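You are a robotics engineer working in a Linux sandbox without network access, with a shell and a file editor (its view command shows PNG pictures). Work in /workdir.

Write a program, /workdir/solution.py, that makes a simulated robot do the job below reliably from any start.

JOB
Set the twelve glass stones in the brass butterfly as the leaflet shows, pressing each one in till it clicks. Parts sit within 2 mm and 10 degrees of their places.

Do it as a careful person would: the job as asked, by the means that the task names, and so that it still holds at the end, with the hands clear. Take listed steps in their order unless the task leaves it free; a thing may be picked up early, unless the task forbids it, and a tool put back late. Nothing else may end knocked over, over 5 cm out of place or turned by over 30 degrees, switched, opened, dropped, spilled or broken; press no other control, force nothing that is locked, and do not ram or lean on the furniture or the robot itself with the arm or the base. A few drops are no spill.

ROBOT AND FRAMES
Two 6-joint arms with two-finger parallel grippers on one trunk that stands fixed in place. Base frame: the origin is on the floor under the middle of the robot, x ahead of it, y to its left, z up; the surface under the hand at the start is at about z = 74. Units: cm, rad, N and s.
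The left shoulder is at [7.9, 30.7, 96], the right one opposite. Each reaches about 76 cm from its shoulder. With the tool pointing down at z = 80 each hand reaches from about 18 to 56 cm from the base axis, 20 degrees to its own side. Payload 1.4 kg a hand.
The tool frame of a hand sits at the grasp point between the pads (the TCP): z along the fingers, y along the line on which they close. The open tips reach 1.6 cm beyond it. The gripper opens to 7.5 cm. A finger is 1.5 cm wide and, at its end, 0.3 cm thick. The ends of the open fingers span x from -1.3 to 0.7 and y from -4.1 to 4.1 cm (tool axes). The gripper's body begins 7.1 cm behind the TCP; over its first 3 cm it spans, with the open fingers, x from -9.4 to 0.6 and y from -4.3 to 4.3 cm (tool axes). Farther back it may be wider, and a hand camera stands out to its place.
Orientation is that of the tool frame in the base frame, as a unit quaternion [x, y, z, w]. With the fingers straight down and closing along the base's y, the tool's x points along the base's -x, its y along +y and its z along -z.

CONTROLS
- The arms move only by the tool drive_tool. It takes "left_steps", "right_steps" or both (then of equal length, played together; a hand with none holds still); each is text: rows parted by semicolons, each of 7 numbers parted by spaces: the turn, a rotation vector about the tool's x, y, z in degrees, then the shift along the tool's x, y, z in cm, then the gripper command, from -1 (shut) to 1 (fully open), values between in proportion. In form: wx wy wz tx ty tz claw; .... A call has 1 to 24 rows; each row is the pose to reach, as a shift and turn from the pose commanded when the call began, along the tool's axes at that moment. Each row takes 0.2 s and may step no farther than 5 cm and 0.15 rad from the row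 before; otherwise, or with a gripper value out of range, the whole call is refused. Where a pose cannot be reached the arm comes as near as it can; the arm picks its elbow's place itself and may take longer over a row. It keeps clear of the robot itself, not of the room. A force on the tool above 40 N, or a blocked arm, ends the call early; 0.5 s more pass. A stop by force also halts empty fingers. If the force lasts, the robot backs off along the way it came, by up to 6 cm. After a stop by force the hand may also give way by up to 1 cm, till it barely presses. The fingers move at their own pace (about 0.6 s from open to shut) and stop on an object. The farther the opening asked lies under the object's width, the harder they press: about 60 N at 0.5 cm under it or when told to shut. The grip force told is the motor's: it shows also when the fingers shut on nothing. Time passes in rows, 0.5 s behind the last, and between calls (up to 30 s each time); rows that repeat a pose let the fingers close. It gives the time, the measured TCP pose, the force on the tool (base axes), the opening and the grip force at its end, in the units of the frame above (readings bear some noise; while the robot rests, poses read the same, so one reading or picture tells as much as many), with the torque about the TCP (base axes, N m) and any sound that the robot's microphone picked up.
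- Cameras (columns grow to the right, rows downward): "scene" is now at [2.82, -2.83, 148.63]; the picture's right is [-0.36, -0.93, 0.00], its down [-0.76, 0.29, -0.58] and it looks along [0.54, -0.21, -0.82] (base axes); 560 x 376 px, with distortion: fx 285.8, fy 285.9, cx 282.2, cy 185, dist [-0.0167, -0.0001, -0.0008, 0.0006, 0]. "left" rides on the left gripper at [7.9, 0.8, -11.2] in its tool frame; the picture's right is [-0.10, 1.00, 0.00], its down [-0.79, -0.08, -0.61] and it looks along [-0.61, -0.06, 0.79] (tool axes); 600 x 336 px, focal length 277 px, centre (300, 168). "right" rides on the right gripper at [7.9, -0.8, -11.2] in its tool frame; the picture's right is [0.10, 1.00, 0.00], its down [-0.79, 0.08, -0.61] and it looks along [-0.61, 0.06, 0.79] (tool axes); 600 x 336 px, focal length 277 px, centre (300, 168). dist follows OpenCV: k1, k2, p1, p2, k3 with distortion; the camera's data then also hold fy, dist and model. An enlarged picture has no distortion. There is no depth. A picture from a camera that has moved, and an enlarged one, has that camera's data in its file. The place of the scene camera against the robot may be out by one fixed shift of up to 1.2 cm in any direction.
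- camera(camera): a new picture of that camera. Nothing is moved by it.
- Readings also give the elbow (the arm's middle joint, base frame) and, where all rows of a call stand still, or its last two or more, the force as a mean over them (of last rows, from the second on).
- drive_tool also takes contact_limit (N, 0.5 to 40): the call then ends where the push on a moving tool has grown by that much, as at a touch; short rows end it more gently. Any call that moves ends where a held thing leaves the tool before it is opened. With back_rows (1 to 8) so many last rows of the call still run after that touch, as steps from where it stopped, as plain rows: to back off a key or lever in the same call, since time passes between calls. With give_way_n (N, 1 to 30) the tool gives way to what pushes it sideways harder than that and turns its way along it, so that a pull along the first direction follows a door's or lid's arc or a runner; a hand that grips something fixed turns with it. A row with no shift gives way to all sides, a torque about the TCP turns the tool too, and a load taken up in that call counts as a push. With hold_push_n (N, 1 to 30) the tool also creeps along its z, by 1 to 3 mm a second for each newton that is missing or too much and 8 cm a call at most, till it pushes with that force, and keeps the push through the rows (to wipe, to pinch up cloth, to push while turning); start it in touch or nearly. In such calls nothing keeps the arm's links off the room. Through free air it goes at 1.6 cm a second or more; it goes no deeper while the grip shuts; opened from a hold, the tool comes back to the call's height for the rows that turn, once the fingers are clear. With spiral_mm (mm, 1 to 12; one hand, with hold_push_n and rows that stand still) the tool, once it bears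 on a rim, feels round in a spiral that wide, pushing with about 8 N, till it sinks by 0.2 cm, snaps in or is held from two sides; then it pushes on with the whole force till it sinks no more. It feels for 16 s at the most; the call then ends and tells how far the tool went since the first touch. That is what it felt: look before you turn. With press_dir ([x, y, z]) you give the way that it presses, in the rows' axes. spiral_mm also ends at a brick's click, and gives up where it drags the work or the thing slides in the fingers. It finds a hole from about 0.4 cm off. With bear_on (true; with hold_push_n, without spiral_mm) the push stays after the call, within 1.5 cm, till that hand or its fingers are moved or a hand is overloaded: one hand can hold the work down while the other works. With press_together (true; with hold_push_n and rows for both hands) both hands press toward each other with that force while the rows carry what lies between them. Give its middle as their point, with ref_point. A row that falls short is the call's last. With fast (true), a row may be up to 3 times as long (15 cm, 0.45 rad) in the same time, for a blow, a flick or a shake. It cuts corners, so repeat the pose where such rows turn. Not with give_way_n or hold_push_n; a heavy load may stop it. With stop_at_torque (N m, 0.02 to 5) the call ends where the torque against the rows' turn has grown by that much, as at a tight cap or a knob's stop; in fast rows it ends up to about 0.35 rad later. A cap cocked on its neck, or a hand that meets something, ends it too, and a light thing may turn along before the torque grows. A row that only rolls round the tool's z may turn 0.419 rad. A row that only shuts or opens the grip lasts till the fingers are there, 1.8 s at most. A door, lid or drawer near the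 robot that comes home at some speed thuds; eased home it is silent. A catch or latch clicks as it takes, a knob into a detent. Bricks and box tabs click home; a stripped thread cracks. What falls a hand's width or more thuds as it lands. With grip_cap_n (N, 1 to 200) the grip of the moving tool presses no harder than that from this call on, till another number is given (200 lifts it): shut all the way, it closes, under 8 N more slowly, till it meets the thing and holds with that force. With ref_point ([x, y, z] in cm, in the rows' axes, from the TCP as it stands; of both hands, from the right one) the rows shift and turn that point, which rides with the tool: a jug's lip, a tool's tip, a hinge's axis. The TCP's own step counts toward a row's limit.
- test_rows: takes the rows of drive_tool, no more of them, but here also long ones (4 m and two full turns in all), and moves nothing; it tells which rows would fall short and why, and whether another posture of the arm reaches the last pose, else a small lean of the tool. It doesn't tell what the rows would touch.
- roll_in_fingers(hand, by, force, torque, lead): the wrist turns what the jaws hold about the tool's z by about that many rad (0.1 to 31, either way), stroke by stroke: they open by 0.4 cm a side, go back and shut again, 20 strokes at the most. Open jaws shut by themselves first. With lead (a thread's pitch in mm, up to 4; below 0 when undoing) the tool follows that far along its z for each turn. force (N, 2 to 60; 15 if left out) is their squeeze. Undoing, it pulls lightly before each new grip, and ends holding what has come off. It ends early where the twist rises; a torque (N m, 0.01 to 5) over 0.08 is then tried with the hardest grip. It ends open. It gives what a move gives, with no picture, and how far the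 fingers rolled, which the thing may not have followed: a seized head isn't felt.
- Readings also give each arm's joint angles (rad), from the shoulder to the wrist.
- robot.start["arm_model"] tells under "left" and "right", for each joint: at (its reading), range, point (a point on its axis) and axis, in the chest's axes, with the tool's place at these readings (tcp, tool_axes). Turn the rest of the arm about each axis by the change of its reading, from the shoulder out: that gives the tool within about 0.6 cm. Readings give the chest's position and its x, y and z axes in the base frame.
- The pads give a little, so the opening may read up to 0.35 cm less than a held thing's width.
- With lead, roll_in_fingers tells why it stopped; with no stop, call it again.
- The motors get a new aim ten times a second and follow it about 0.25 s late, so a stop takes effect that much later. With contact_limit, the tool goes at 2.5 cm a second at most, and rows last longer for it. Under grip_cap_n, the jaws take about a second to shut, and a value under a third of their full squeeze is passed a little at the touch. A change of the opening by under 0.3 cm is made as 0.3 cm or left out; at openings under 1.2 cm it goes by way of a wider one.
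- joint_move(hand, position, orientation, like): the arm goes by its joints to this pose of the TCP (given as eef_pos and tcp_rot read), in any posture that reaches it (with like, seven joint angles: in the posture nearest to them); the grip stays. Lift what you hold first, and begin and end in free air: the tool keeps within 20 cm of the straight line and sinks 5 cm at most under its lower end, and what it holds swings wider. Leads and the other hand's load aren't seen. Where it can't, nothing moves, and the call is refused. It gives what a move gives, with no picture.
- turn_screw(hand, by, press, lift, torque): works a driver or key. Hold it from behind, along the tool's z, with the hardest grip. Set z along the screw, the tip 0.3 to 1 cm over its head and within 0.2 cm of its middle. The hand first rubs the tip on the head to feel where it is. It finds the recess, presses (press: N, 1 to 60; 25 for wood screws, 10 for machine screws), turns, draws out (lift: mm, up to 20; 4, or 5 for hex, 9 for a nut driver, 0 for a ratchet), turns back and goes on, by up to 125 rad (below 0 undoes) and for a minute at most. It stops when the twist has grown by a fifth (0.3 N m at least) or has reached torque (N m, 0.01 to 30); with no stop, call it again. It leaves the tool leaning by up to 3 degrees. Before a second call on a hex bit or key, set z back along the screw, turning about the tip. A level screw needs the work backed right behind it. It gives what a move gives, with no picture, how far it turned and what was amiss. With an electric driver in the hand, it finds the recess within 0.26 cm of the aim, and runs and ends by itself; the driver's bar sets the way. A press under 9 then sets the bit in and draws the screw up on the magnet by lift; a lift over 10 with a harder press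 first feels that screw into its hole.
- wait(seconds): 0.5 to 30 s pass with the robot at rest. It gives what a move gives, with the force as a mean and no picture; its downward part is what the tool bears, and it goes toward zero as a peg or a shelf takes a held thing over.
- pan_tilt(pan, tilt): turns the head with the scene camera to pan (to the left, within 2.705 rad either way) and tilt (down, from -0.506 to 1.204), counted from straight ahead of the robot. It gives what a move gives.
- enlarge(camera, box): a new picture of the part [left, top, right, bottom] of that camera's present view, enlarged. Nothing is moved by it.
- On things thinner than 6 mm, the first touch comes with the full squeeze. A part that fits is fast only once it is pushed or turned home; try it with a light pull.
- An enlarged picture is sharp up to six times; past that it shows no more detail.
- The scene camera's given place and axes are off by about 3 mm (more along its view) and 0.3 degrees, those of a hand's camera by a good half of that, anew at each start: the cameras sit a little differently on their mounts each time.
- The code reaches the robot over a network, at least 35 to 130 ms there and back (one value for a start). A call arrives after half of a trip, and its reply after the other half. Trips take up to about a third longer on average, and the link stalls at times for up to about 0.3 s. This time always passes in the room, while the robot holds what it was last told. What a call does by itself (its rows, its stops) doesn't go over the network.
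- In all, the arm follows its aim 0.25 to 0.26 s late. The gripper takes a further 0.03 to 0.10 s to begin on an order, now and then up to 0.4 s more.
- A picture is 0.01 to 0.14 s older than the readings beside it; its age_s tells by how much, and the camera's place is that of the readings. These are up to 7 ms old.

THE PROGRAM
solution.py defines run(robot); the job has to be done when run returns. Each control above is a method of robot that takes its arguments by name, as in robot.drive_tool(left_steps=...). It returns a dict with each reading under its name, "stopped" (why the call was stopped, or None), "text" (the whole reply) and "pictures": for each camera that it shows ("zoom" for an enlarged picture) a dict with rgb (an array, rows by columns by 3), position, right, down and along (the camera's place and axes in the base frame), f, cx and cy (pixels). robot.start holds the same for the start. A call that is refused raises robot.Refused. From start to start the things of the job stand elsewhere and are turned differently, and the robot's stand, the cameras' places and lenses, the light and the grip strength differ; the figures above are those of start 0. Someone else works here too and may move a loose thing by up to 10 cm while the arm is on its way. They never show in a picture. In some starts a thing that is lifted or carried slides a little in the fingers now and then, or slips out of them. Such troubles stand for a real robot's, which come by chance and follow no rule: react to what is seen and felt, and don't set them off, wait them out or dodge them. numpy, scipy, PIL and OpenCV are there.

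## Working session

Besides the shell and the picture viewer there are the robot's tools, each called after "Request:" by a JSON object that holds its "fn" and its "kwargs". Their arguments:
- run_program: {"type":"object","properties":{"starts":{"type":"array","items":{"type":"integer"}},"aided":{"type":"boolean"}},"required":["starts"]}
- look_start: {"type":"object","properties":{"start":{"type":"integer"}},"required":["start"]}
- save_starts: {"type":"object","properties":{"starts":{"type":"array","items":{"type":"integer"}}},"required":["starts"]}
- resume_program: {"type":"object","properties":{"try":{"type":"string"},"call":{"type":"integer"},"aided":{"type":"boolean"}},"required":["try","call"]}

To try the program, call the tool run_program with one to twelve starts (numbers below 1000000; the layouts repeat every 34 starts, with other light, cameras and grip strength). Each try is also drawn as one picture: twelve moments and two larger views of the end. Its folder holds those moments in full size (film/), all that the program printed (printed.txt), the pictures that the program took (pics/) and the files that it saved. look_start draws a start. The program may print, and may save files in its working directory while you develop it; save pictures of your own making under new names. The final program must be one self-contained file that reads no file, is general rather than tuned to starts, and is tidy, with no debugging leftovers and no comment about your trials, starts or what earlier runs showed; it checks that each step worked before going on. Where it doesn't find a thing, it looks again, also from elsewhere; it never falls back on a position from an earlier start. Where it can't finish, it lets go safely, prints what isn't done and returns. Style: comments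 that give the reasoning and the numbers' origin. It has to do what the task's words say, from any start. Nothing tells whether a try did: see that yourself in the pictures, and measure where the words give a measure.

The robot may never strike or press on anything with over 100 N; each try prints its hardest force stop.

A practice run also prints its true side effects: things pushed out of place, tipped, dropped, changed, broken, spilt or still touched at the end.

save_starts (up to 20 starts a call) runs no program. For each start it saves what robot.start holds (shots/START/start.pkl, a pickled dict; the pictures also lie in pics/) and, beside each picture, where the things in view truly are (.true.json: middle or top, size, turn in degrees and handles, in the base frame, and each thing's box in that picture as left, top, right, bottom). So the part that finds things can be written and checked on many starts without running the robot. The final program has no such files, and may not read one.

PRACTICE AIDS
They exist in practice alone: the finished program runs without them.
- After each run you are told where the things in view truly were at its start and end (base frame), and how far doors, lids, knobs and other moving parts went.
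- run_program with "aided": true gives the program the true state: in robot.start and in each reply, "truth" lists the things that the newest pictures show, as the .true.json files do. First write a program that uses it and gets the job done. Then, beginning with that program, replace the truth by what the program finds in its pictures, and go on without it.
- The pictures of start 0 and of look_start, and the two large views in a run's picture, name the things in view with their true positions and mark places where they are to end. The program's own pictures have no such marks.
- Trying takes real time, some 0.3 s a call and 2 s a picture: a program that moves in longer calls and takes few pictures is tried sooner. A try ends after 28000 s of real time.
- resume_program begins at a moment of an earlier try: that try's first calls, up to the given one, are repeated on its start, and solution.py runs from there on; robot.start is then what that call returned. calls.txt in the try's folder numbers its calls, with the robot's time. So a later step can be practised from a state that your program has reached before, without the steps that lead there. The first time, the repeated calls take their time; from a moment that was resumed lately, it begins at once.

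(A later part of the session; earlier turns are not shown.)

```bash
cd /workdir && cat src/40_arm.py src/50_bench.py
```

```text
# ---------------------------------------------------------------- an arm

def hand_turn(heading, lean):
    """Fingers down, leaning out along heading (the camera's side goes down), closing across it."""
    return rot(Z * heading) @ rot(-Y * lean) @ np.diag([-1., 1, -1])


def between(a, b, share):
    return Pose(a.R @ rot(share * rotvec(a.R.T @ b.R)), a.p + share * (b.p - a.p))


def eased(count):
    """Shares of a move, row by row, that slow down towards its end."""
    return np.sin(np.arange(1, count + 1) / count * np.pi / 2)


class Trouble(Exception):
    """A step has not gone as planned, so things have to be looked at afresh."""


class Arm:
    UPPER, FORE, ELBOW, WRIST, HAND = 26.41, 25.22, .24, 7.39, np.array([4.4, 0, 16.64])
    LOW = np.array([-2.55, -1.5, .3, -1.5, -1.5, -2.02])
    HIGH = np.array([2.55, 2.02, 3.0, 1.5, 1.5, 2.02])
    SPRING = np.array([8000, 8000, 8000, 1000, 1000, 1000])   # N cm per rad
    SLACK = np.array([.0042, .014, .008, .007, .0065, .009])
    # The right hand as balls (middle, radius), fitted with the body to what test_rows allows: good to ROOM cm.
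    BALLS = np.array([(8.8, -.9, -12.1, 2.9), (-3.9, 0, -14.8, 5)]
                     + [(x, side * y, z, radius) for side in (-1, 1)
                        for x, y, z, radius in ((-.3, 1.6, .2, 2.9), (-7.8, 1.9, -6.3, 4.1), (-.3, 3, -4.8, 2.9))])
    ROOM = .6

    def __init__(self, robot, side):
        self.robot, self.side, self.sign = robot, side, 1 if side == 'right' else -1
        self.base = np.array([6, -30 * self.sign, 96])
        self.offsets, self.shift, self.mount = np.zeros(6), np.zeros(3), Pose()
        self.calibrated = self.parked = self.clicked = self.lost = False
        self.read(robot.start)
        self.aim, self.opening = self.q.copy(), 7.5
        self.lens = View(robot.start['pictures'][side])
        self.camera = self.nominal(self.q).inv @ self.lens.pose

    # -- kinematics

    def nominal(self, q):
        out = np.array([np.cos(q[0]), np.sin(q[0]), 0])
        across = np.array([-out[1], out[0], 0])
        upper, fore, wrist = (np.sin(t) * out + np.cos(t) * Z for t in (q[1], q[1] + q[2] - self.ELBOW, q[1:4].sum()))
        z = np.cos(q[4]) * wrist + np.sin(q[4]) * across
        x = np.cross(across, wrist)
        x = np.cos(q[5]) * x + np.sin(q[5]) * np.cross(z, x)
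        R = np.stack([x, np.cross(z, x), z], 1)
        return Pose(R, self.base + 2 * out + self.UPPER * upper + self.FORE * fore + self.WRIST * wrist + R @ self.HAND)

    def tool(self, q):
        return self.nominal(q + self.offsets).moved(self.shift)

    @property
    def pose(self):
        return self.tool(self.q)

    def solve(self, pose):
        """The joints for this tool pose, and by how much (rad) they stay inside their limits."""
        x, _, z = pose.R.T
        centre = pose.p - self.shift - pose.R @ self.HAND - self.base
        azimuth = np.arctan2(centre[1], centre[0])
        out = np.array([np.cos(azimuth), np.sin(azimuth), 0])
        across = np.array([-out[1], out[0], 0])
        wrist = unit(z - (z @ across) * across)
        reach = centre - self.WRIST * wrist - 2 * out
        cosine = (reach @ reach - self.UPPER ** 2 - self.FORE ** 2) / (2 * self.UPPER * self.FORE)
        bend = np.arccos(np.clip(cosine, -1, 1))
        shoulder = np.arctan2(reach @ out, reach[2]) - np.arctan2(self.FORE * np.sin(bend), self.UPPER + self.FORE * np.cos(bend))
        pitch = np.arctan2(wrist @ out, wrist[2]) % (2 * np.pi) - shoulder - bend - self.ELBOW
        level = np.cross(across, wrist)
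        q = np.array([azimuth, shoulder, bend + self.ELBOW, pitch, np.arcsin(np.clip(z @ across, -1, 1)),
                      np.arctan2(x @ np.cross(z, level), x @ level)]) - self.offsets
        margin = min(np.min(q - self.LOW), np.min(self.HIGH - q)) - max(0, cosine - 1)
        return np.clip(q, self.LOW, self.HIGH), margin

    def effort(self, pose):
        """How awkward this tool pose is: 0 at ease, about 3 at the arm's limits, infinity beyond them.

        An elbow bent by less than 0.6 rad neither follows its aim nor gives way along the arm.
        """
        q, margin = self.solve(pose)
        if margin < .06 or q[2] < .6:
            return np.inf
        room, lean = self.body_room(q), -np.arcsin(pose.R[2, 0])
        return (2.5 * ramp(q[2], 1.1, .6) ** 2 + ramp(margin, .3, .06) + .15 * q[5] ** 2 + 1.5 * (lean - 15 * DEG) ** 2
                + (np.inf if room < self.ROOM else 3 * ramp(room, 2.5, self.ROOM) ** 2))

    def body_room(self, q):
        """How far the hand stays from the robot: the beam across its front, the panel under it, three columns."""
        x, y, z = self.nominal(q)(self.BALLS[:, :3] * [1, self.sign, 1]).T
        boxes = np.array([[x - 14.9, np.abs(y) - 42.3, np.abs(z - 82.3) - 2.7], [x - 12.1, np.abs(y) - 42.3, z - 85]])
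        boxes = np.linalg.norm(np.maximum(boxes, 0), axis=1) + np.minimum(boxes.max(1), 0)
        columns = [np.hypot(x - 2.5, y - middle) - 7.5 for middle in (-30, 0, 30)]
        return (np.r_[boxes, columns] - self.BALLS[:, 3]).min()

    def off_body(self, pose):
        """The pose, moved forward as far as the robot's body asks."""
        for _ in range(12):
            lack = self.ROOM - self.body_room(self.solve(pose)[0])
            if lack <= 0:
                break
            pose = pose.moved(X * (lack + .2))
        return pose

    def jacobian(self, q, point):
        """Turn and shift (rows) of a point of the tool for a unit turn of each joint (columns)."""
        pose = self.tool(q)
        near = [self.tool(q + 1e-4 * e) for e in np.eye(6)]
        return np.array([np.r_[rotvec(p.R @ pose.R.T), p(point) - pose(point)] for p in near]).T / 1e-4

    # -- moving

    def read(self, reply):
        j = reply[self.side + '_joint angles']
        q = np.array([self.sign * j[0], j[1], j[3], j[4], self.sign * (np.pi / 2 - j[5]), self.sign * j[6]])
        # The tool's position is read more finely than the joints, so it trims them.
        miss = np.array(reply[self.side + '_eef_pos']) - self.nominal(q).p
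        self.q = q + np.linalg.lstsq(self.jacobian(q, np.zeros(3))[3:], miss, rcond=.1)[0]
        self.width, self.reply = reply[self.side + '_grip_width'], reply
        self.clicked |= any(sound in str(reply.get('heard')) for sound in ('snap', 'click'))

    def rows(self, aims):
        start = self.nominal(self.aim).inv
        steps = [start @ self.nominal(aim) for aim in aims]
        return {self.side + '_steps': ';'.join(
            ' '.join(f'{v:.4f}' for v in (*rotvec(step.R) / DEG, *step.p, self.opening / 3.75 - 1)) for step in steps)}

    def allows(self, path):
        """Whether the robot, which knows its own body best, would go along these postures."""
        picked = np.linspace(0, len(path) - 1, min(len(path), 24)).round().astype(int)
        return 'fall short' not in self.robot.test_rows(**self.rows([path[i] for i in picked]))['text']

    def drive(self, aims, opening=None):
        """Play joint aims, one a row; steps too long for a row are divided."""
        self.opening = self.opening if opening is None else float(np.clip(opening, 0, 7.5))
        if self.lost:
            self.regain()
        rows, last = [], self.aim
        for aim in aims:
            a, b = self.nominal(last), self.nominal(aim)
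            count = int(max(norm(b.p - a.p) / 4, angle(a, b) / .12, np.abs(aim - last).max() / .15)) + 1
            rows += [last + (aim - last) * (i + 1) / count for i in range(count)]
            last = aim
        for first in range(0, len(rows), 24):
            self.read(self.robot.drive_tool(**self.rows(rows[first:first + 24])))
            self.aim = rows[first:first + 24][-1]
            if self.reply['stopped'] or 'hand out of reach' in self.reply['text']:
                self.aim, self.lost = self.q.copy(), True
                raise Trouble(self.reply['stopped'] or 'the hand fell short of its way')

    def regain(self):
        """Rows count from the robot's last command, which a stop changes; a move to where the tool stands fixes it."""
        here, self.aim = self.nominal(self.q), self.q.copy()
        try:
            self.read(self.robot.joint_move(hand=self.side, position=here.p.tolist(),
                                            orientation=Rotation.from_matrix(here.R).as_quat().tolist(),
                                            like=self.reply[self.side + '_joint angles']))
            self.lost = False
        except self.robot.Refused:
            pass   # too near the robot's body: it is tried again before the next move

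    def follow(self, path, opening=None):
        """Go along joint postures; each joint is aimed ahead by what its friction holds back."""
        path = np.array([self.q, *path])
        ahead = self.SLACK * np.tanh((path[1:] - path[np.maximum(np.arange(len(path) - 1) - 3, 0)]) / .002)
        self.drive(path[1:] + ahead, opening)

    def line(self, goal, step=1.5, opening=None):
        """Go straight to goal at about step cm a row."""
        start = self.pose
        count = int(1.57 * max(norm(goal.p - start.p) / step, angle(start, goal) / .07)) + 2
        self.follow([self.solve(self.off_body(between(start, goal, share)))[0] for share in eased(count)], opening)

    def route(self, goal, height):
        """Postures from above the present place to above goal, with the TCP at this height or more."""
        start, end = (self.solve(self.off_body(pose.moved(Z * max(0, height - pose.p[2]))))[0]
                      for pose in (self.pose, goal))
        path = []
        for share in eased(int(np.abs(end - start).max() / .07) + 2):
            q = start + share * (end - start)
            for _ in range(3):
                q[1] -= max(0, height - self.tool(q).p[2]) / 50
            path.append(q if self.body_room(q) > self.ROOM else self.solve(self.off_body(self.tool(q)))[0])
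        return path

    def travel(self, goal, height, opening=None):
        path = self.route(goal, height)
        if self.pose.p[2] < height - .5:
            self.line(self.pose.moved(Z * (height - self.pose.p[2])), 2)
        self.follow(path, opening)
        if goal.p[2] < height:
            self.line(goal, 1.5)

    def settle(self, goal, point=TIP, within=(.15, .05, .07), tries=6):
        """Bring the tool's point to its place in goal: within so many cm (radial, across, up)."""
        last = np.zeros(6)
        for attempt in range(tries + 1):
            pose = self.pose
            error = np.r_[rotvec(goal.R @ pose.R.T), goal(point) - pose(point)]
            axes = rot(Z * self.q[0]).T
            bad = np.abs(axes @ error[3:]) > within
            if attempt == tries or not (bad.any() or abs(error[2]) > .008 or norm(error[:2]) > .03):
                break
            # Elbow and wrist pitch jump by millimetres when they break free, so they rest while the
            # radial error is small; the other four joints creep finely.
            free = np.ones(6) if bad[0] or norm(error[:2]) > .03 else np.array([1, 1, 0, 0, 1, 1])
            weigh = np.diag([3, 3, 10, 1 if free.all() else 0, 1, 1]) @ np.kron(np.eye(2), axes)
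            J = weigh @ self.jacobian(self.q, point) * free
            change = np.linalg.solve(J.T @ J + np.diag([.5, .5, 5, 5, 5, .5]), J.T @ weigh @ error)
            way = np.sign(change) * (np.abs(change) > .0004)
            lead = np.where(way * last > 0, way * np.clip(way * (self.aim - self.q), .7 * self.SLACK, 2.5 * self.SLACK),
                            way * .85 * self.SLACK)
            self.ease_to(self.q + change + lead)
            last = way
        if norm(error[3:]) > .8:   # far more than friction explains: the hand is caught, or the command unknown
            self.lost = True
            raise Trouble('the hand does not get to its place')

    def pushing(self, goal, force, point):
        """The aim at which the joint springs hold the tool at goal while its point exerts force (N)."""
        q = self.solve(goal)[0]
        return q + self.jacobian(q, point)[3:].T @ force / self.SPRING

    def ease_to(self, aim):
        self.drive([self.aim + (aim - self.aim) * share for share in eased(4)])

    def grip(self, opening):
        self.drive([self.aim] * 2, opening)

    # -- looking

    def look(self, point=None, half=None):
        """A hand picture, whole or so many cm to each side of point, placed in the world."""
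        box = zoom_box(self.lens, self.pose @ self.mount @ self.camera, point, half)
        view = View(self.robot.enlarge(camera=self.side, box=box)['pictures']['zoom'])
        view.pose = self.pose @ self.mount @ self.nominal(self.q).inv @ view.pose
        return view


def zoom_box(lens, pose, point, half):
    """The part of a camera's picture, in its own proportions, that shows half cm round point."""
    if point is None:
        return [0, 0, *map(int, lens.size)]
    lens.pose = pose
    reach = lens.size / 2 * np.clip(half * lens.scale(point) / (lens.size[1] / 2), 1 / 6, 1)
    middle = np.clip(lens.project(point), reach, lens.size - reach)
    return [int(round(v)) for v in (*(middle - reach), *(middle + reach))]


# ---------------------------------------------------------------- the bench: what is where, and safe moves

class Stone:
    """A loose stone and about where its middle is."""

    def __init__(self, shape, middle):
        self.shape, self.middle = shape, middle
        self.moves = self.attempts = 0   # how often it has been put down, and tried in a bezel
        self.taken = None                # the tool's pose where it was last picked up
        # How much too low it is seen. Black mirrors the ground at its edges, so it looks smaller and farther.
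        self.low = .12 * (shape.kind == 'black')


class Bench:
    """Places are kept as the scene camera sees them; each arm learns to go by those."""

    def __init__(self, robot):
        self.robot, self.butterfly = robot, Butterfly()
        self.shapes = {kind: Shape(kind) for kind in PLANS}
        self.arms = [Arm(robot, 'right'), Arm(robot, 'left')]
        self.level, self.lens, self.fly, self.chart = 74., None, None, None
        self.loose, self.done = [], set()

    def outline(self, fly):
        return fly(lifted(self.butterfly.outline, 0))

    def seat(self, bezel):
        return self.fly(BEZELS[bezel][1])

    # -- the scene camera

    def look(self, point=None, half=None):
        box = zoom_box(self.lens, self.lens.pose, point, half)
        return View(self.robot.enlarge(camera='scene', box=box)['pictures']['zoom'])

    def find_butterfly(self, view):
        """The pose of the largest butterfly-shaped patch of brass in the view, or None."""
        grid = np.stack(np.meshgrid(np.arange(15, 90, .5), np.arange(-60, 50, .5), [self.level]), -1)[:, :, 0]
        brass = ramp(brassness(view.sample(view.project(grid))), .35, .55)
        guesses = []
        for yaw in np.arange(0, 360, 5) * DEG:
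            shape = np.zeros((71, 71), np.float32)
            cv2.fillPoly(shape, [np.int32(self.butterfly.outline @ rot(Z * yaw)[:2, :2].T * 2 + 35.5)], 1)
            template = (2 * shape - cv2.dilate(shape, np.ones((7, 7)))) / shape.sum()
            _, best, _, (column, row) = cv2.minMaxLoc(cv2.matchTemplate(brass, template, cv2.TM_CCORR))
            guesses.append((best, Pose(rot(Z * yaw), grid[row + 35, column + 35] + Z * PLATE)))
        best, pose = max(guesses, key=lambda guess: guess[0])
        # Its apparent size gives the table's height the first time; after that the height is kept.
        doubt = firm([.003, .003, .1], [1.5, 1.5, .001 if self.chart else 1.5])
        pose, support, _ = self.butterfly.fit([self.look(pose.p, 13)], pose, (1.2, .8, .5, .3, .2, .15, .15), doubt)
        note('butterfly', round(best, 2), int(support), pose.p, rotvec(pose.R)[2] / DEG)
        return Pose(rot(Z * rotvec(pose.R)[2]), pose.p) if best > .45 and support > 80 else None

    def survey(self):
        """With the arms out of the way, find the butterfly, the free ground and the loose stones."""
        for arm in self.arms:
            self.park(arm)
        # The first way of the head takes in the table between the arms; the others are for a second look.
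        for pan, tilt in ((-.22, 1), (.25, .9), (-.6, .9)):
            if self.lens is None:
                self.robot.pan_tilt(pan=pan, tilt=tilt)
                self.lens = View(self.robot.camera(camera='scene')['pictures']['scene'])
            whole = self.look()
            fly = self.find_butterfly(whole)
            if fly:
                break
            self.lens = None
        else:
            raise Trouble('the butterfly is not to be seen')
        self.fly, self.level = fly, fly.p[2] - PLATE
        views = [whole] + [self.look(np.array([x, y, self.level]), 12) for x in (26, 43, 61) for y in (-38, -10, 18)]
        self.chart, self.loose = Chart(views, self.level, self.outline(fly)), []
        if self.done:
            view = self.look(fly.p, 13)
            self.done = {bezel for bezel in self.done if not self.is_empty(bezel, view)}
        self.gather(self.chart.blobs(views), self.look, sure=.6)

    def is_empty(self, bezel, view):
        """Whether brass shows where the top of this bezel's stone should be."""
        kind, seat = BEZELS[bezel]
        points = self.fly(lifted(PLANS[kind] * .5, 1) + seat)
        brass = np.median(brassness(view.sample(view.project(points)[None])))
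        note('  bezel', bezel, 'brass %.2f' % brass) if brass > .3 else None
        return brass > .5

    def lacking(self, kind):
        return (sum(other == kind and bezel not in self.done for bezel, (other, _) in enumerate(BEZELS))
                > sum(stone.shape.kind == kind for stone in self.loose))

    def gather(self, blobs, look, sure):
        """Take the best blobs for the stones not yet found; those under sure must stand a close look."""
        for strength, kind, place in blobs:
            middle, shape = np.r_[place, self.level + 1], self.shapes[kind]
            known = [stone.middle for stone in self.loose] + [self.seat(bezel) for bezel in self.done]
            if self.lacking(kind) and all(norm(place - other[:2]) > 1.2 for other in known):
                if strength > sure or shape.identify(look(middle, 3), middle, .8)[0] > .05:
                    self.loose.append(Stone(shape, middle))
                    note('  stone', kind, place, round(strength, 2))

    def search(self, kind):
        """Look for a missing stone with the hand cameras, first along the strip that the robot's front hides."""
        for x in (27, 42):
            for arm in self.arms:
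                for y in (-42, -24, -6):
                    goal = Pose(hand_turn(arm.sign * 80 * DEG, 0), [x, y * arm.sign, self.level + 15])
                    if arm.effort(goal) < np.inf:
                        self.take_up(arm)
                        self.go(arm, goal, 7.5)
                        views = [arm.look()]
                        self.gather(Chart(views, self.level, self.outline(self.fly)).blobs(views), arm.look, sure=1)
                        if not self.lacking(kind):
                            return

    # -- the hand cameras

    def see_butterfly(self, views, pivot=np.zeros(3), rough=False):
        """The butterfly as this posture of the arm has it, and the support for that."""
        if not rough:
            return self.butterfly.fit(views, self.fly, (.7, .45, .28, .2, .12, .08), firm([.01, .01, .05], .5), pivot)[:2]
        reaches = (2, 1.5, 1, .7, .5, .28, .2, .12, .1)
        fits = [self.butterfly.fit(views, self.fly.moved([x, y, 0]), reaches, firm(.07, 1.5))[:2]
                for x, y in ((0, 0), (2, 0), (-2, 0), (0, 2), (0, -2))]
        return max(fits, key=lambda fit: fit[1])

    def calibrate(self, arm):
        """Learn the errors of the arm's joints from views of the butterfly, and its camera's from the fingers."""
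        sights, views = [], []
        toward = self.fly.p - arm.base
        bearing, out = np.arctan2(toward[1], toward[0]), unit(toward * [1, 1, 0])
        for turn, lean, back, height in ((0, 20, 8, 16), (-45, 25, 4, 10), (0, 35, 16, 11), (45, 25, 4, 10), (0, 5, 7, 9)):
            goal = Pose(hand_turn(bearing + turn * DEG, lean * DEG))
            goal.p = self.fly.p - out * back + Z * height - goal.R[:, 2] * [5, 5, 0]
            while arm.solve(goal)[1] < .2 and (goal.p - arm.base) @ out > 25:
                goal.p -= out
            goal.p[2] += max(0, 4 - self.relief().room(goal(np.r_[HAND_BODY, hand_points(0, 7.5)])))
            self.go(arm, goal, 7.5)
            view = arm.look()
            seen, support = self.see_butterfly([view], rough=True)
            view.pose = arm.camera
            views.append(view)
            if support > 120:
                sights.append((arm.q, self.fly @ seen.inv @ arm.pose @ arm.mount))
            arm.mount = see_fingers(views, arm.width).inv

            def misses(x):
                arm.offsets, arm.shift = x[:6], x[6:]
                pairs = [(arm.tool(q) @ arm.mount, true) for q, true in sights]
                return np.concatenate([np.r_[rotvec(a.R @ b.R.T) / .003, (a.p - b.p) / .15] for a, b in pairs]
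                                      + [x[:6] / [.012, .012, .012, .04, .04, .04], x[6:] / .7])

            best = least_squares(misses, np.r_[arm.offsets, arm.shift], loss='soft_l1')
            arm.offsets, arm.shift = best.x[:6], best.x[6:]
        note('calibrated', arm.side, len(sights), (best.x[:6] / DEG).round(1), best.x[6:], arm.mount.p, np.abs(best.fun[:-9]).max().round(1) if sights else '')
        # A sight that disagrees by ten times the usual scatter means that the butterfly was moved meanwhile.
        if len(sights) < 4 or np.abs(best.fun[:-9]).max() > 10:
            arm.offsets, arm.shift = np.zeros(6), np.zeros(3)
            raise Trouble('the hand camera does not find the butterfly where it was')
        arm.calibrated = True

    # -- moving

    def relief(self, without=None):
        things = self.chart.heights.copy()
        for stone in self.loose:
            paint(things, stone.middle[:2] + polygon(16, 1, 1) * (stone.shape.radius + .2), 0)
        ground = paint(np.float32(self.chart.board) * BOARD, self.outline(self.fly), PLATE)
        for bezel, (kind, seat) in enumerate(BEZELS):
            paint(ground, self.fly(lifted(grown(PLANS[kind], GAP + WALL), 0) + seat), PLATE + RIM)
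            paint(ground, self.fly(lifted(grown(PLANS[kind], -.1), 0) + seat), PLATE + TALL * (bezel in self.done))
        heights = ground
        for stone in self.loose:
            if stone is not without:
                top = read_chart(ground, stone.middle) + TALL + .5
                ring = stone.middle[:2] + polygon(16, 1, 1) * stone.shape.radius
                heights = np.maximum(heights, paint(np.zeros_like(heights), ring, float(top)))
        return Relief(heights + self.level, things + self.level)

    def passage(self, arm, goal):
        """The lowest height at which the arm can swing to goal, so that a stone that slips has not far to fall."""
        if not self.chart:
            return self.level + 18
        relief, points = self.relief(), np.r_[HAND_BODY, hand_points(0, 5), [TIP + .8 * Z]]
        margin = 1.3 if arm.calibrated else 4
        for height in self.level + np.arange(4, 22, 1.):
            if all(relief.room(arm.tool(q)(points)) > margin for q in arm.route(goal, height)):
                break
        return height

    def can_go(self, arm, goal):
        path = arm.route(goal, self.passage(arm, goal))
        descent = [arm.off_body(between(arm.tool(path[-1]), goal, share)) for share in (.25, .5, .75, 1)]
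        return arm.allows(path + [arm.solve(pose)[0] for pose in descent])

    def go(self, arm, goal, opening=None):
        arm.parked = False
        arm.travel(goal, self.passage(arm, goal), opening)

    def park(self, arm):
        """Put the arm out to its side, where it neither hides the table nor meets the other arm."""
        if not arm.parked:
            self.go(arm, Pose(hand_turn(-1.1 * arm.sign, 0), [18, -55 * arm.sign, 98]))
            arm.parked = True

    def take_up(self, arm):
        """Make this the arm that works."""
        for other in self.arms:
            if other is not arm:
                self.park(other)
        if not arm.calibrated:
            self.calibrate(arm)
```

```bash
cd /workdir && sed -n 1,300p src/60_job.py
```

```text
# ---------------------------------------------------------------- taking and putting down stones

GIRDLE = Z * .56          # the middle of a stone's upright sides
LEANS = np.arange(-36, 53, 4) * DEG   # beyond these the gripper's body or its camera meets the table
PLAY = 1.1                # how much wider than a stone the fingers are opened
SURE = .17                # misreadings of a stone get a certainty of up to 0.13, true ones mostly 0.2 to 0.5


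def grip_pose(lean, height):
    """The tool closing along y, its pads centred over the origin and their lowest point at this height."""
    R = hand_turn(0, lean)
    middle = np.array([np.interp(lean / DEG, [-35, -20, 0, 45], [-.9, -.55, .05, .6]), 0, TIP[2]])
    lowest = min((R @ TIP)[2], (R @ (TIP - 1.2 * X))[2])
    return Pose(R, [-(R @ middle)[0], 0, height - lowest])


def tilt_of(R):
    return np.arccos(np.clip(R[2, 2], -1, 1)) / DEG


def unrest(shape, R):
    """The work left when a stone is let go like this: none upright, one turn on its side, two on its crown.

    Up to about 40 degrees its weight lies over its foot, so that it drops upright.
    """
    height = -((shape.corners - MIDDLE) @ R[2]).min()
    return np.interp(tilt_of(R), [0, 15, 28, 45, 90, 102, 125, 180], [0, .3, 2, 8, 10, 12, 18, 20]) + 2 * height


class Hands(Bench):
    def __init__(self, robot):
        super().__init__(robot)
        self.load = None                # (arm, stone, its pose in the tool's frame) while one is held
        self.reserved = np.zeros(CELLS.shape[:2], np.uint8)   # ground on which nothing may be put down
        self.chosen, self.failures = None, []   # the tool pose being tried, and those that led to trouble

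    def distance(self, arm, point):
        return norm((point - arm.base)[:2])

    def bearing(self, arm, point):
        return np.arctan2(point[1] - arm.base[1], point[0] - arm.base[0])

    def arm_for(self, point):
        """The right arm, unless the point is well out for it and nearer to the left."""
        right, left = self.arms
        return right if self.distance(right, point) < max(56, self.distance(left, point) + 2) else left

    def first_allowed(self, arm, options):
        """Of options (cost, tool pose, ...) the cheapest that the robot agrees to go to."""
        def cost(option):
            return option[0] + 2 * sum(norm(option[1].p - old.p) < 2.5 and angle(option[1], old) < .5
                                       for old in self.failures)

        for option in sorted((option for option in options if option[0] < np.inf), key=cost)[:40]:
            if self.can_go(arm, option[1]):
                self.chosen = option[1]
                return option
        return None

    # -- looking at a stone

    def hover(self, arm, stone, views):
        """Bring the camera to 16 cm from the stone, on another side than in views; False if there is no way."""
        relief, fingers, options = self.relief(stone), hand_points(5, 5), []
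        for turn, lean, height in itertools.product(np.arange(-105, 106, 15) * DEG, LEANS[::2], (3.5, 6)):
            R = hand_turn(self.bearing(arm, stone.middle) + turn, lean)
            pose = Pose(R, stone.middle + Z * height - R @ (TIP + Z - X))
            sameness = sum(ramp(norm(pose(arm.camera.p) - view.pose.p), 12, 0) for view in views)
            options.append((arm.effort(pose) + relief.cost(pose.moved(-Z), fingers) + height / 3 + 5 * sameness, pose))
        option = self.first_allowed(arm, options)
        if option:
            self.go(arm, option[1], 5)
        return option is not None

    def identify(self, stone, view):
        """The certainty and pose of a loose stone; one that is already set must not pass for it."""
        certainty, pose = stone.shape.identify(view, stone.middle, 1.5)
        return -1 if any(norm(pose.p - self.seat(bezel)) < 1 for bezel in self.done) else certainty, pose

    def study(self, arm, stone):
        """The stone's pose, from up to four sides if the first leave doubt; None if this arm gets no view."""
        views, best = [], (-1, None)
        while best[0] < SURE and len(views) < 4 and self.hover(arm, stone, views):
            views.append(arm.look(stone.middle, 3.2))
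            best = max(best, self.identify(stone, views[-1]), key=lambda reading: reading[0])
            if best[0] < (-.2, -.05, 0, .03)[len(views) - 1]:
                raise Trouble(f'the {stone.shape.kind} stone is not where it was seen')
        return best[1]

    def see_held(self, arm, shape, held, view, benefit):
        """The stone's pose in the fingers and its score; it differs from held only for so much benefit."""
        view = copy.copy(view)
        view.pose = arm.mount @ arm.camera
        shown = np.abs(held(shape.points)[:, 1]) < arm.width / 2 - .08   # the pads hide the rest
        fits = [shape.fit(view, held, (), None, shown)]
        fits.append(shape.fit(view, held, (.3, .2, .12, .08, .06, .06), firm(.05, .3), shown))
        # Between the pads it can have slid along them and turned about the line on which they close.
        chance, slid = np.random.default_rng(0), []
        for _ in range(40):
            pose = held.turned(Y * chance.normal(0, .22), held(MIDDLE)).moved(chance.normal(0, [.25, .02, .25]))
            slid.append(shape.fit(view, pose, (.25, .15, .1, .07, .06), firm([.04, .1, .04], [.3, .05, .3]), shown))
        ranks = [fits[0][1] + benefit, fits[1][1]] + [score - .2 for _, score in slid]
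        return (fits + slid)[np.argmax(ranks)]

    # -- planning

    def seating(self, arm, shape, held, places, relief):
        """The cost of setting a stone that is held like this, and the best of its places on the butterfly."""
        width = shape.width(held.R[1])
        fingers, best = hand_points(width, width + PLAY), (np.inf, None)
        if held.inv(fingers)[:, 2].min() < RIM + .08:   # the fingers would land on the rim first
            return best
        for place in places:
            pose = self.fly @ place @ held.inv
            cost = 1.5 * arm.effort(pose)
            if cost < best[0]:
                best = min(best, (cost + relief.cost(pose.moved(.15 * Z), fingers), place), key=lambda way: way[0])
        return best

    def places(self, bezel):
        """All poses that a stone may have in this bezel."""
        kind, seat = BEZELS[bezel]
        return [twin.moved(seat) for twin in self.shapes[kind].twins]

    def grasps(self, arm, stone, pose, bezel):
        """All ways to take the stone, as (cost, tool pose, opening), counting the work that each leaves."""
        shape, relief = stone.shape, self.relief(stone)
        error = relief.error(pose(np.r_[shape.points, shape.corners]))
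        tilt, leaves, options = tilt_of(pose.R), {}, []
        axes = [(side, 0) for side in shape.sides] + [(Z, 1), (-Z, 1)]
        if len(shape.plan) < 16:   # an angular stone may offer only its corners, which hold less well
            axes += [(corner, 3) for corner in unit(lifted(shape.plan, 0))]
        for axis, penalty in axes:
            closing = pose.R @ axis
            if abs(closing[2]) > np.sin(32 * DEG):
                continue
            # The fingers close level and turn the stone's faces square to them.
            level = unit(closing * [1, 1, 0])
            squared = pose.turned(np.cross(closing, level) * 1.03, pose(GIRDLE))
            up = Z if 55 < tilt < 125 or axis[2] else squared.R[:, 2] * np.sign(squared.R[2, 2])
            up = unit(up - (up @ level) * level)
            frame = Pose(np.stack([np.cross(level, up), level, up], 1), pose(MIDDLE if axis[2] else GIRDLE))
            width = shape.width(axis)
            opening = max(width, 2 * np.abs((pose(shape.corners) - frame.p) @ level).max()) + PLAY
            fingers = hand_points(width, opening)
            penalty += 25 * closing[2] ** 2 + (shape.kind == 'purple') * (width > 2) + (shape.kind == 'black') * (width > 2) * .5
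            slant = np.arcsin(frame.R[2, 0])
            # An upright stone is taken high enough to clear the rim; others are taken round their middle.
            for lean, shallow in itertools.product(LEANS, (0, .17)):
                tool = frame @ grip_pose(lean - slant, shallow - .35 * (tilt > 55))
                cost = penalty + 6 * shallow + arm.effort(tool)
                if cost < np.inf:
                    cost += relief.cost(tool.moved(-error * Z), fingers)
                if cost < np.inf:
                    held = tool.inv @ squared
                    key = tuple(np.round(np.r_[held.R[:, 2], held(MIDDLE), width], 2))
                    if key not in leaves:
                        leaves[key] = 4 + 2 * stone.moves + min(unrest(shape, hand_turn(0, other) @ held.R)
                                                                + 1.5 * (other - 15 * DEG) ** 2 for other in LEANS)
                        if bezel is not None:
                            leaves[key] = min(leaves[key], self.seating(arm, shape, held, self.places(bezel), relief)[0])
                    options.append((cost + leaves[key], tool, opening, held))
        return options

    def resting_places(self, arm, stone, then):
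        """Free spots on the table or the board, within easy reach of this arm and of the arm then."""
        taken = paint(self.reserved.copy(), self.outline(self.fly), 1)
        for other in self.loose:
            if other is not stone:
                paint(taken, other.middle[:2] + polygon(16, 1, 1) * other.shape.radius, 1)
        spots = []
        for ground, height in ((self.chart.table & ~self.chart.board, 0), (self.chart.board, BOARD)):
            room = cv2.distanceTransform(np.pad(ground & ~taken, 1), cv2.DIST_L2, 5)[1:-1, 1:-1] / FINE
            grid = np.s_[::2 * FINE, ::2 * FINE]
            for place, free in zip(CELLS[grid][room[grid] > 2.5], room[grid][room[grid] > 2.5]):
                spot = np.r_[place, self.level + height]
                cost = (abs(self.distance(arm, spot) - 40) / 6 + max(0, self.distance(then, spot) - 48) / 2
                        + max(0, 32 - spot[0]) / 4 + max(0, 5 - free) + norm(spot - arm.pose.p) / 30)
                spots.append((cost, spot))
        chosen = []
        for cost, spot in sorted(spots, key=lambda spot: spot[0]):
            if len(chosen) < 12 and all(norm(spot - other) > 3.5 for _, other in chosen):
                chosen.append((cost, spot))
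        return chosen

    # -- acting

    def pick(self, arm, stone, bezel):
        """Take the stone; False if this arm has no way to."""
        shape = stone.shape
        self.take_up(arm)
        pose = self.study(arm, stone)
        if pose is None:
            return False
        for _ in range(3):
            stone.middle = pose(MIDDLE)
            option = self.first_allowed(arm, self.grasps(arm, stone, pose, bezel))
            if not option:
                return False
            cost, tool, opening, held = option
            note('  grasp cost %.1f lean %.0f q' % (cost, -np.arcsin(tool.R[2, 0]) / DEG), arm.solve(tool)[0], 'width %.1f' % shape.width(held.R[1]))
            # A second look from just above the grasp leaves little to the arm's errors.
            rise = pose(shape.corners)[:, 2].max() + .8 - tool([TIP, TIP - 1.2 * X])[:, 2].min()
            above = arm.off_body(tool.moved(Z * rise))
            self.go(arm, above, opening)
            arm.settle(above, within=(.3, .15, .3), tries=2)
            view = arm.look(stone.middle, 3.2)
            again, score = shape.refit(view, pose)
            note('  again', again(MIDDLE) - pose(MIDDLE), 'tilt %.0f score %.2f colour %.2f' % (tilt_of(again.R), score, shape.colour(view, again)))
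            if score > .6 and angle(again, pose) < 12 * DEG:
                break
            # Either the stone has been moved, or this view is a poor one: seen flat, a facet mirrors the table.
            certainty, fresh = self.identify(stone, view)
            if certainty < SURE:
                if score < .4 and shape.colour(view, again) < .25:
                    raise Trouble(f'the {shape.kind} stone is no longer where it was seen')
                again = again if score > .4 and angle(again, pose) < 12 * DEG else pose
                break
            again = min((fresh @ twin for twin in shape.twins), key=lambda twin: angle(twin, pose))
            if angle(again, pose) < 12 * DEG:
                break
            pose = fresh
        else:
            raise Trouble(f'the views of the {shape.kind} stone disagree')
        tool = tool.turned(Z * rotvec(again.R @ pose.R.T)[2] * (len(shape.twins) < 16), pose(GIRDLE))
        # Distance comes only from apparent size, so along the line of sight the two views have equal say.
        shift, ray = again(GIRDLE) - pose(GIRDLE), unit(pose(GIRDLE) - view.pose.p)
        tool = tool.moved(shift - (shift @ ray) * ray / 2 + stone.low * Z)
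        arm.line(tool, .4)
        arm.settle(arm.off_body(tool))
        held = arm.pose.inv @ tool @ held
        held.p[1] -= held(MIDDLE)[1]
        arm.grip(0)
        note('  width %.2f' % arm.width, arm.pose(TIP) - tool(TIP))
        # The pads give, so the opening reads up to 0.35 cm less than the stone's width.
        if not -.45 < arm.width - shape.width(held.R[1]) < .2:
            raise Trouble(f'the fingers did not take the {shape.kind} stone squarely')
        self.load, stone.taken = (arm, stone, held), tool
        arm.line(arm.pose.moved(Z * 2.5))
        self.check_load(arm.look((arm.pose @ held)(MIDDLE), 3), -1)
        stone.low = np.clip(stone.low + .8 * tool.R[2] @ (self.load[2](MIDDLE) - held(MIDDLE)), -.2, .4)
        return True

    def check_load(self, view, benefit):
        arm, stone, held = self.load
        if arm.width < 1:
            raise Trouble(f'the {stone.shape.kind} stone has slipped out')
        seen, score = self.see_held(arm, stone.shape, held, view, benefit)
        note('  held', rel(held, seen), 'score %.2f' % score)
        if score > .4:
            self.load = arm, stone, seen

    def put_down(self, then=None):
        """Put the held stone on a free spot, as nearly upright as the hand can lean."""
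        arm, stone, held = self.load
        shape, relief, fingers = stone.shape, self.relief(stone), hand_points(arm.width, arm.width + PLAY)
        leans = sorted(LEANS, key=lambda lean: unrest(shape, hand_turn(0, lean) @ held.R) + 1.5 * (lean - 15 * DEG) ** 2)
        for lean in leans:
            upright = tilt_of(hand_turn(0, lean) @ held.R) < 35
            options = []
            for cost, spot in self.resting_places(arm, stone, then if upright and then else arm):
                for turn in np.arange(-90, 91, 30) * DEG:
                    R = hand_turn(self.bearing(arm, spot) + turn, lean)
                    lowest = min((held(shape.corners) @ R[2]).min(), (fingers @ R[2]).min() - .1)
                    tool = Pose(R, spot - R @ held(MIDDLE) * [1, 1, 0] - lowest * Z)
                    # A stone that needs another turn needs room for the hand to lean both ways.
                    later = [] if upright else [Pose(rot(Z * (self.bearing(arm, spot) + turn)), spot) @ grip_pose(other, .4)
                                                for other in LEANS[[1, -2]]]
                    options.append((cost + arm.effort(tool) + relief.cost(tool.moved(.2 * Z), fingers)
                                    + sum(min(5, arm.effort(pose) + relief.cost(pose, fingers)) for pose in later), tool))
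            option = self.first_allowed(arm, options)
            if option:
                break
        tool = option[1] if option else stone.taken
        note('  put down at', (tool @ held)(MIDDLE), 'lean %.0f tilt %.0f cost %.1f' % (lean / DEG, tilt_of(tool.R @ held.R), option[0] if option else -1))
        self.go(arm, tool.moved(Z * 1.2))
        # 3 N bend the joints by about 0.8 cm, more than the doubt about the ground's height.
        arm.follow([arm.pushing(tool.moved(Z * up), -force * Z, held(MIDDLE))
                    for up, force in ((.9, 0), (.6, 0), (.3, 0), (0, 0), (0, 1), (0, 2), (0, 2.5), (0, 2.5))])
        stone.middle, stone.moves = (arm.pose @ held)(MIDDLE), stone.moves + 1
        self.release(arm)

    def release(self, arm):
        self.load = None
        arm.ease_to(arm.q)
        arm.grip(arm.width + PLAY)
        arm.line(arm.pose.moved(Z * 3), .8)

    def move(self, stone, bezel=None):
        """Take the stone and set it in the bezel if this grip allows it; else put it down in a better way."""
        setter = self.arm_for(stone.middle if bezel is None else self.seat(bezel))
        first = setter if self.distance(setter, stone.middle) < 57 else self.arm_for(stone.middle)
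        for arm in sorted(self.arms, key=lambda arm: arm is not first):
            if self.distance(arm, stone.middle) < 71 and self.pick(arm, stone, bezel):
                if bezel is None or not self.insert(bezel):
                    self.put_down(setter)
                return
        raise Trouble(f'neither hand can get at the {stone.shape.kind} stone')
```

```bash
cd /workdir && sed -n 300,600p src/60_job.py; cat dev/x0.py dev/x5.py mk.sh dev/brief.sh dev/part.sh dev/t17.py
```

```text
        raise Trouble(f'neither hand can get at the {stone.shape.kind} stone')


# ---------------------------------------------------------------- the job

class Job(Hands):
    def __init__(self, robot):
        super().__init__(robot)
        self.stale, self.troubles = True, 0   # whether the table has to be looked at afresh, and how often so far
        self.home, self.drags = None, 0   # where the butterfly lay before it was first drawn nearer

    def sight(self, arm, bezel, views):
        """The butterfly's pose as the arm, standing where it does, has to take it."""
        seat = BEZELS[bezel][1]
        fly, support = self.see_butterfly(views, seat)
        note('  sight', int(support), fly(seat) - self.fly(seat), (rotvec(fly.R @ self.fly.R.T) / DEG).round(1))
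        if support < 100:
            raise Trouble('the butterfly is not where it was seen')
        self.fly = Pose(rot(Z * rotvec(fly.R)[2]), np.r_[fly.p[:2], self.fly.p[2]])
        return fly

    def insert(self, bezel):
        """Set the held stone and press it till it clicks; False, with the stone still held, if that fails."""
        arm, stone, _ = self.load
        shape, places = stone.shape, self.places(bezel)
        for attempt in range(5):
            cost, place = self.seating(arm, shape, self.load[2], places, self.relief(stone))
            if cost > 7 + 2 * stone.moves:
                note('  no seating', cost)
                return False
            places, above = [place], (self.fly @ place).moved(Z * 1.2) @ self.load[2].inv
            if attempt:
                arm.line(above, .5)
            else:
                note('  seating cost %.1f lean %.0f q' % (cost, -np.arcsin(above.R[2, 0]) / DEG), arm.solve(above)[0])
                self.go(arm, above)
            views = [arm.look(), arm.look(self.seat(bezel) + Z, 4)]
            self.check_load(views[1], .25)
            seat, held = self.sight(arm, bezel, views) @ place, self.load[2]
            arm.clicked = False
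            try:
                self.work_in(arm, shape, held, seat, self.leads(arm, stone, seat))
                self.press(arm, seat @ held.inv, held.p, stone.attempts)
            finally:
                # Whatever else happens, a stone that has clicked must not be lifted again.
                if arm.clicked:
                    self.done.add(bezel)
                    self.loose.remove(stone)
                    self.load = None
            note('  attempt', attempt, 'clicked', arm.clicked)
            if arm.clicked:
                self.release(arm)
                return True
        return False

    def leads(self, arm, stone, seat):
        stone.attempts += 1
        ways = [rot(Z * (arm.q[0] + turn * DEG)) @ X for turn in (180, 0, 90, -90)]
        return np.roll(ways, 1 - stone.attempts, 0)

    def work_in(self, arm, shape, held, seat, leads):
        """Bring the stone into its bezel as one does by hand: one corner first, against the wall, then flat.

        The bezel leaves 0.05 cm of play and the arm errs by up to 0.15. Tilted by 0.2 rad and held back by
        0.25 cm, the corner surely lands inside; the forces are low enough not to drag the butterfly far.
        """
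        relief, normals = self.relief(self.load[1]), side_normals(shape.plan)
        outward = lifted(unit(normals + np.roll(normals, 1, 0)), 0) @ seat.R.T
        slope = min(.2, .27 / shape.radius) if shape.kind == 'black' else .2
        for lead in leads:
            k = np.argmax(outward @ lead)
            way, corner = outward[k], np.r_[shape.plan[k], 0]
            # The flatter the camera's view, the greater the doubt along it.
            doubt = .25 + .2 * ramp(abs(way @ (seat @ held.inv @ arm.camera).R[:, 2]), .75, .95)

            def at(tilt, back, up):
                return seat.turned(np.cross(Z, way) * slope * tilt, seat(corner)).moved(Z * up - way * doubt * back) @ held.inv

            if arm.effort(at(1, 1, .4)) + relief.cost(at(1, 1, .6), hand_points(arm.width, arm.width)) < 6:
                break
        else:
            slope = 0
        note('   lead %.0f slope %.2f doubt %.2f' % ((np.arctan2(way[1], way[0]) - arm.q[0]) / DEG % 360, slope, doubt))
        arm.line(at(1, 1, RIM + .15), .4)
        arm.settle(at(1, 1, RIM + .15), held(corner), (.12, .06, .12), 4)
        path = [(at(1, 1, up), 0 * Z) for up in (RIM + .1, RIM, RIM - .1)]
        path += [(at(1, 1, .15), -force * Z) for force in (.7, 1.4)]
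        path += [(at(1, 1 - share, .15), 1.5 * (share * way - Z)) for share in (.3, .6, 1)]
        path += [(at(1, 0, .15), 1.5 * (rot(Z * turn * DEG) @ way - Z)) for turn in (30, 60, 30, -30, -60, -30, 0)]
        path += [(at(1 - share, 0, .15 * (1 - share)), (1.5 - .5 * share) * way - 1.5 * (1 + share) * Z)
                 for share in (.2, .4, .6, .8, 1, 1)]
        path += [(at(0, 0, 0), -3 * Z)] * 2
        arm.follow([arm.pushing(pose, force, held.p) for pose, force in path])

    def press(self, arm, tool, point, attempts):
        """Press ever harder till the stone clicks: push fits take up to 25 N, and the robot stops at 40.

        A stone that withstands 22 N most likely sits on the rim, so more is used only after two fresh starts.
        """
        for force in (10, 16, 22, 27, 31)[:3 + (attempts - 1) // 2]:
            if not arm.clicked and norm(arm.reply[arm.side + '_force']) < 32:
                aim = arm.pushing(tool, -force * Z, point)
                arm.ease_to(aim + arm.SLACK * np.tanh((aim - arm.q) / .02))
                note('   press', force, arm.clicked, arm.reply[arm.side + '_force'], arm.pose(point) - tool(point))
        arm.ease_to(arm.q)

    def set_stone(self, bezel):
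        """One step towards a stone in this bezel; True once it is there."""
        if bezel in self.done or not self.bring_near():
            return bezel in self.done
        kind, seat = BEZELS[bezel][0], self.seat(bezel)
        if not any(stone.shape.kind == kind for stone in self.loose):
            self.search(kind)
        stone = min((stone for stone in self.loose if stone.shape.kind == kind), default=None,
                    key=lambda stone: norm(stone.middle - seat) - 100 * stone.moves)
        if not stone:
            raise Trouble(f'no {kind} stone is to be seen')
        # Other stones must leave room for the fingers, and more room if that was not enough.
        for other in self.loose:
            if other is not stone and norm((other.middle - seat)[:2]) < (
                    other.shape.radius + stone.shape.radius + 1.8 + 2 * max(0, stone.moves - 1)):
                note(' clearing', other.shape.kind)
                self.move(other)
                return False
        self.move(stone, bezel)
        return bezel in self.done

    # -- moving the butterfly

    def span(self, fly):
        """How far the farthest empty bezel lies from the arm that is nearer to it."""
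        seats = fly([seat for bezel, (_, seat) in enumerate(BEZELS) if bezel not in self.done])
        return np.min([norm((seats - arm.base)[:, :2]) for arm in self.arms], 0).max()

    def sweep(self, target):
        swept = np.zeros_like(self.reserved)
        for share in np.linspace(0, 1, 8):
            paint(swept, self.outline(between(self.fly, target, share)), 1)
        return swept

    def in_the_way(self, target):
        new = self.sweep(target) & ~cv2.dilate(self.sweep(self.fly), disc(.4))
        room = cv2.distanceTransform(1 - new, cv2.DIST_L2, 5) / FINE
        return [stone for stone in self.loose if read_chart(room, stone.middle) < stone.shape.radius + .6]

    def bring_near(self):
        """Draw a far butterfly nearer: beyond 60 cm the hand has to lean by over 30 degrees to get there.

        True if it may stay where it is. The more often this has been tried, the more it takes to try again.
        """
        enough = 60.5 + 1.5 * self.drags
        if self.span(self.fly) < enough:
            return True
        blocked = cv2.dilate(self.chart.board | self.chart.things | 1 - self.chart.top, disc(.8))
        options = [(self.span(self.fly), self.fly)]
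        for x, y, turn in itertools.product(np.arange(-14, 1), np.arange(-12, 13), (-15, 0, 15)):
            target = self.fly.turned(Z * turn * DEG, self.fly.p).moved([x, y, 0])
            cost = max(56, self.span(target)) + .15 * np.hypot(x, y) + .02 * abs(turn)
            if cost < options[0][0] and not any(read_chart(blocked, self.outline(between(self.fly, target, share))).any()
                                                for share in (1, .7, .4)):
                options.append((cost, target))
        options = sorted(options, key=lambda option: option[0])[:60]
        cost, target = min(options, key=lambda option: option[0] + .3 * len(self.in_the_way(option[1])))
        note('span %.1f -> %.1f' % (self.span(self.fly), self.span(target)), target.p - self.fly.p, 'turn %.0f' % (rotvec(target.R @ self.fly.R.T)[2] / DEG), [s.shape.kind for s in self.in_the_way(target)])
        if self.span(self.fly) < self.span(target) + 2:
            return True
        self.reserved, self.drags = self.sweep(target), self.drags + 1
        try:
            for stone in self.in_the_way(target):
                self.move(stone)
        finally:
            self.reserved[:] = 0
        self.home = self.home or self.fly
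        self.drag(target)
        return False

    def put_back(self):
        """A butterfly that was drawn nearer ends where it lay, well within the 5 cm and 30 degrees allowed."""
        note('off home', self.home and self.fly.p - self.home.p)
        if self.home is None or (norm(self.fly.p - self.home.p) < 3.5 and angle(self.fly, self.home) < 20 * DEG):
            return True
        self.drag(self.home)
        return False

    def drag(self, target):
        """Slide the butterfly to target, holding it by the outer walls of a bezel."""
        relief, options = self.relief(), []
        for arm, (bezel, (kind, seat)) in itertools.product(self.arms, enumerate(BEZELS)):
            for side, lean in itertools.product(self.shapes[kind].sides, np.array([10, 20, 30]) * DEG):
                grip = Pose(np.stack([np.cross(side, Z), side, Z], 1), seat) @ grip_pose(lean, 0)
                width = self.shapes[kind].width(side) + 2 * (GAP + WALL)
                # A wide bezel near the middle holds the butterfly best against turning.
                cost = (arm.effort(self.fly @ grip) + arm.effort(target @ grip) + norm(seat) / 10 - width / 3
                        + 2 * (kind == 'purple') + (arm is not self.arms[0]))
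                if cost < np.inf:
                    cost += relief.cost((self.fly @ grip).moved(.2 * Z), hand_points(width + .8, width + PLAY)) / 2
                options.append((cost, arm, bezel, grip, width))
        cost, arm, bezel, grip, width = min(options, key=lambda option: option[0])
        note(' drag by', BEZELS[bezel][0], arm.side, 'cost %.1f' % cost)
        if cost == np.inf:
            raise Trouble('no bezel can be taken hold of')
        self.take_up(arm)
        self.go(arm, (self.fly @ grip).moved(2.2 * Z), width + PLAY)
        tool = self.sight(arm, bezel, [arm.look(), arm.look(self.seat(bezel), 4)]) @ grip
        arm.line(tool.moved(.5 * Z), .4)
        arm.settle(tool.moved(.5 * Z))
        arm.follow([arm.pushing(tool.moved(Z * up), -force * Z, TIP) for up, force in ((.3, 0), (.1, 0), (0, 1), (0, 2), (0, 2))])
        arm.grip(width - .5)
        note('  width %.2f of %.2f' % (arm.width, width))
        if abs(arm.width - width) < .35:
            goal = (target @ grip).moved(Z * (tool.p[2] - (target @ grip).p[2]))
            count = int(max(norm(goal.p - tool.p) / .3, angle(goal, tool) / .02)) + 2
            arm.follow([arm.pushing(between(tool, goal, share), -1.5 * Z, TIP) for share in np.linspace(0, 1, count)])
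        self.release(arm)
        self.survey()

    # -- the whole

    def let_go(self):
        """After trouble: put down what is held, and lift the hands off whatever they touch."""
        if self.load and self.load[0].width > 1:
            self.put_down()
        self.load = None
        for arm in self.arms:
            if arm.pose.p[2] < self.level + 5:
                self.release(arm)

    def persist(self, step, patience):
        """Repeat step till it says that it is done, looking afresh after each of so many troubles."""
        troubles = 0
        for _ in range(patience + 10):   # ten are for stones that are turned over or moved out of the way
            try:
                self.chosen = None
                if self.stale:
                    self.let_go()
                    self.survey()
                    self.stale = False
                if step():
                    return True
            except (Trouble, self.robot.Refused) as trouble:
                print(f'Looking afresh: {trouble}.')
                self.stale, troubles, self.troubles = True, troubles + 1, self.troubles + 1
                self.failures += [self.chosen] if self.chosen else []
                if troubles == patience:
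                    break
                if troubles == 4:   # so many in a row may lie with what the arms have learnt
                    for arm in self.arms:
                        arm.calibrated = False
        return False

    def review(self):
        """Clear the hands away and look over the table; False if the butterfly cannot be seen."""
        self.stale = True
        return self.persist(lambda: True, 3)

    def run(self):
        if not self.review():
            print('Not done: the butterfly was not found, so no stone is set.')
            return
        for _ in range(2):   # the second round is for what the look after the first finds amiss
            for bezel in range(len(BEZELS)):
                note('== bezel', bezel, BEZELS[bezel][0])
                if bezel not in self.done and self.troubles < 40:   # beyond that, going on only risks harm
                    self.persist(functools.partial(self.set_stone, bezel), 8)
            if not self.review() or len(self.done) == len(BEZELS):
                break
        if not self.persist(self.put_back, 4):
            print('Not done: the butterfly is not back in its place.')
            self.review()
        missing = [kind for bezel, (kind, _) in enumerate(BEZELS) if bezel not in self.done]
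        print(f'Not done: stones not set: {", ".join(missing)}.' if missing else 'All twelve stones are set.')

import pickle
np.set_printoptions(precision=2,suppress=True,linewidth=160)
class Log:
    def __init__(s,robot): s.r=robot; s.start=robot.start; s.Refused=robot.Refused; s.log=[]; s.n=0; s.truth=robot.start.get('truth')
    def __getattr__(s,name):
        f=getattr(s.r,name)
        def g(**k):
            if s.n>1700: raise RuntimeError('dev guard')
            r=f(**k); s.n+=1
            if r.get('pictures'): s.truth=r.get('truth')
            s.log.append((name,k,{a:b for a,b in r.items() if a!='pictures'},list(r.get('pictures',{}))))
            e=extra(r)
            e=[x for x in e if not x.startswith(('stops so far','heard: snap'))]
            if e and name=='drive_tool': print('   >>',s.n,e)
            return r
        return g
    def save(s): pickle.dump(s.log,open('log.pkl','wb'))
def extra(r): return [l for l in r['text'].split('\n') if l and not l.startswith(('left_','right_','chest','head','time_s','right joints','left joints'))]
def near(T,name,p):
    c=[t for t in T if name in t['name']]
    return min(c,key=lambda t:np.linalg.norm(np.array(t['centre'])[:2]-np.array(p)[:2])) if c else None
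def kind_of(t): return [k for k in PLANS if k in t['name']][0]
ROBOT=None
def note(*a): print('#%d'%(ROBOT.n if ROBOT else 0),*a)
def rel(a,b):
    d=a.inv@b; return '%s rot %s'%((b(MIDDLE)-a(MIDDLE)).round(2),(rotvec(b.R@a.R.T)/DEG).round(0))
def truth(B,kind,p):
    t=near(ROBOT.truth or [],kind+' stone',p) if ROBOT else None
    return 'TRUE %s %d'%(np.array(t['centre']),t['tilt']) if t else ''
def run(robot):
    global ROBOT
    import time,traceback
    ROBOT=robot=Log(robot); t0=time.time(); job=Job(robot)
    try: job.run()
    except Exception: traceback.print_exc(file=__import__('sys').stdout)
    finally: robot.save()
    print('-'*2100+'\nEND done',len(job.done),'calls',robot.n,'real %d'%(time.time()-t0),'cpu %d'%time.process_time())
cd /workdir; cat src/*.py dev/x0.py dev/$1.py > solution.py; python3 -c "import ast;ast.parse(open('solution.py').read())"
for d in runs/$1*; do echo "#### $d"; grep -a 'afresh\|>>\|attempt [1-9]\|clicked False\|no seating\|clearing\|drag by\|Traceback\|Error\|Not done\|END\|brass' $d/printed.txt | cut -c1-130 | sed 's/Looking afresh/LA/' | tr -s ' ' | tr '\n' ';'; echo; done
# part.sh run from to
awk -F'#' -v a=$2 -v b=$3 '{split($2,x," "); n=x[1]+0; if (n>0) c=n; if (c>=a && c<=b) print}' runs/$1/printed.txt | grep -av '  stone \|butterfly 0\|span\|^---' | tr -s ' ' | cut -c1-120
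import sys; sys.path.insert(0,'dev')
from util import *
ims=[]
for a in sys.argv[1:]:
    d,n=a.split(':'); pm=picmap('runs/'+d); n=min(pm,key=lambda k:abs(k-int(n))); ims.append(text(load(pm[n])['rgb'],'%s %d'%(d,n)))
sheet(ims,2 if len(ims)<7 else 3,'v/a.png')
```

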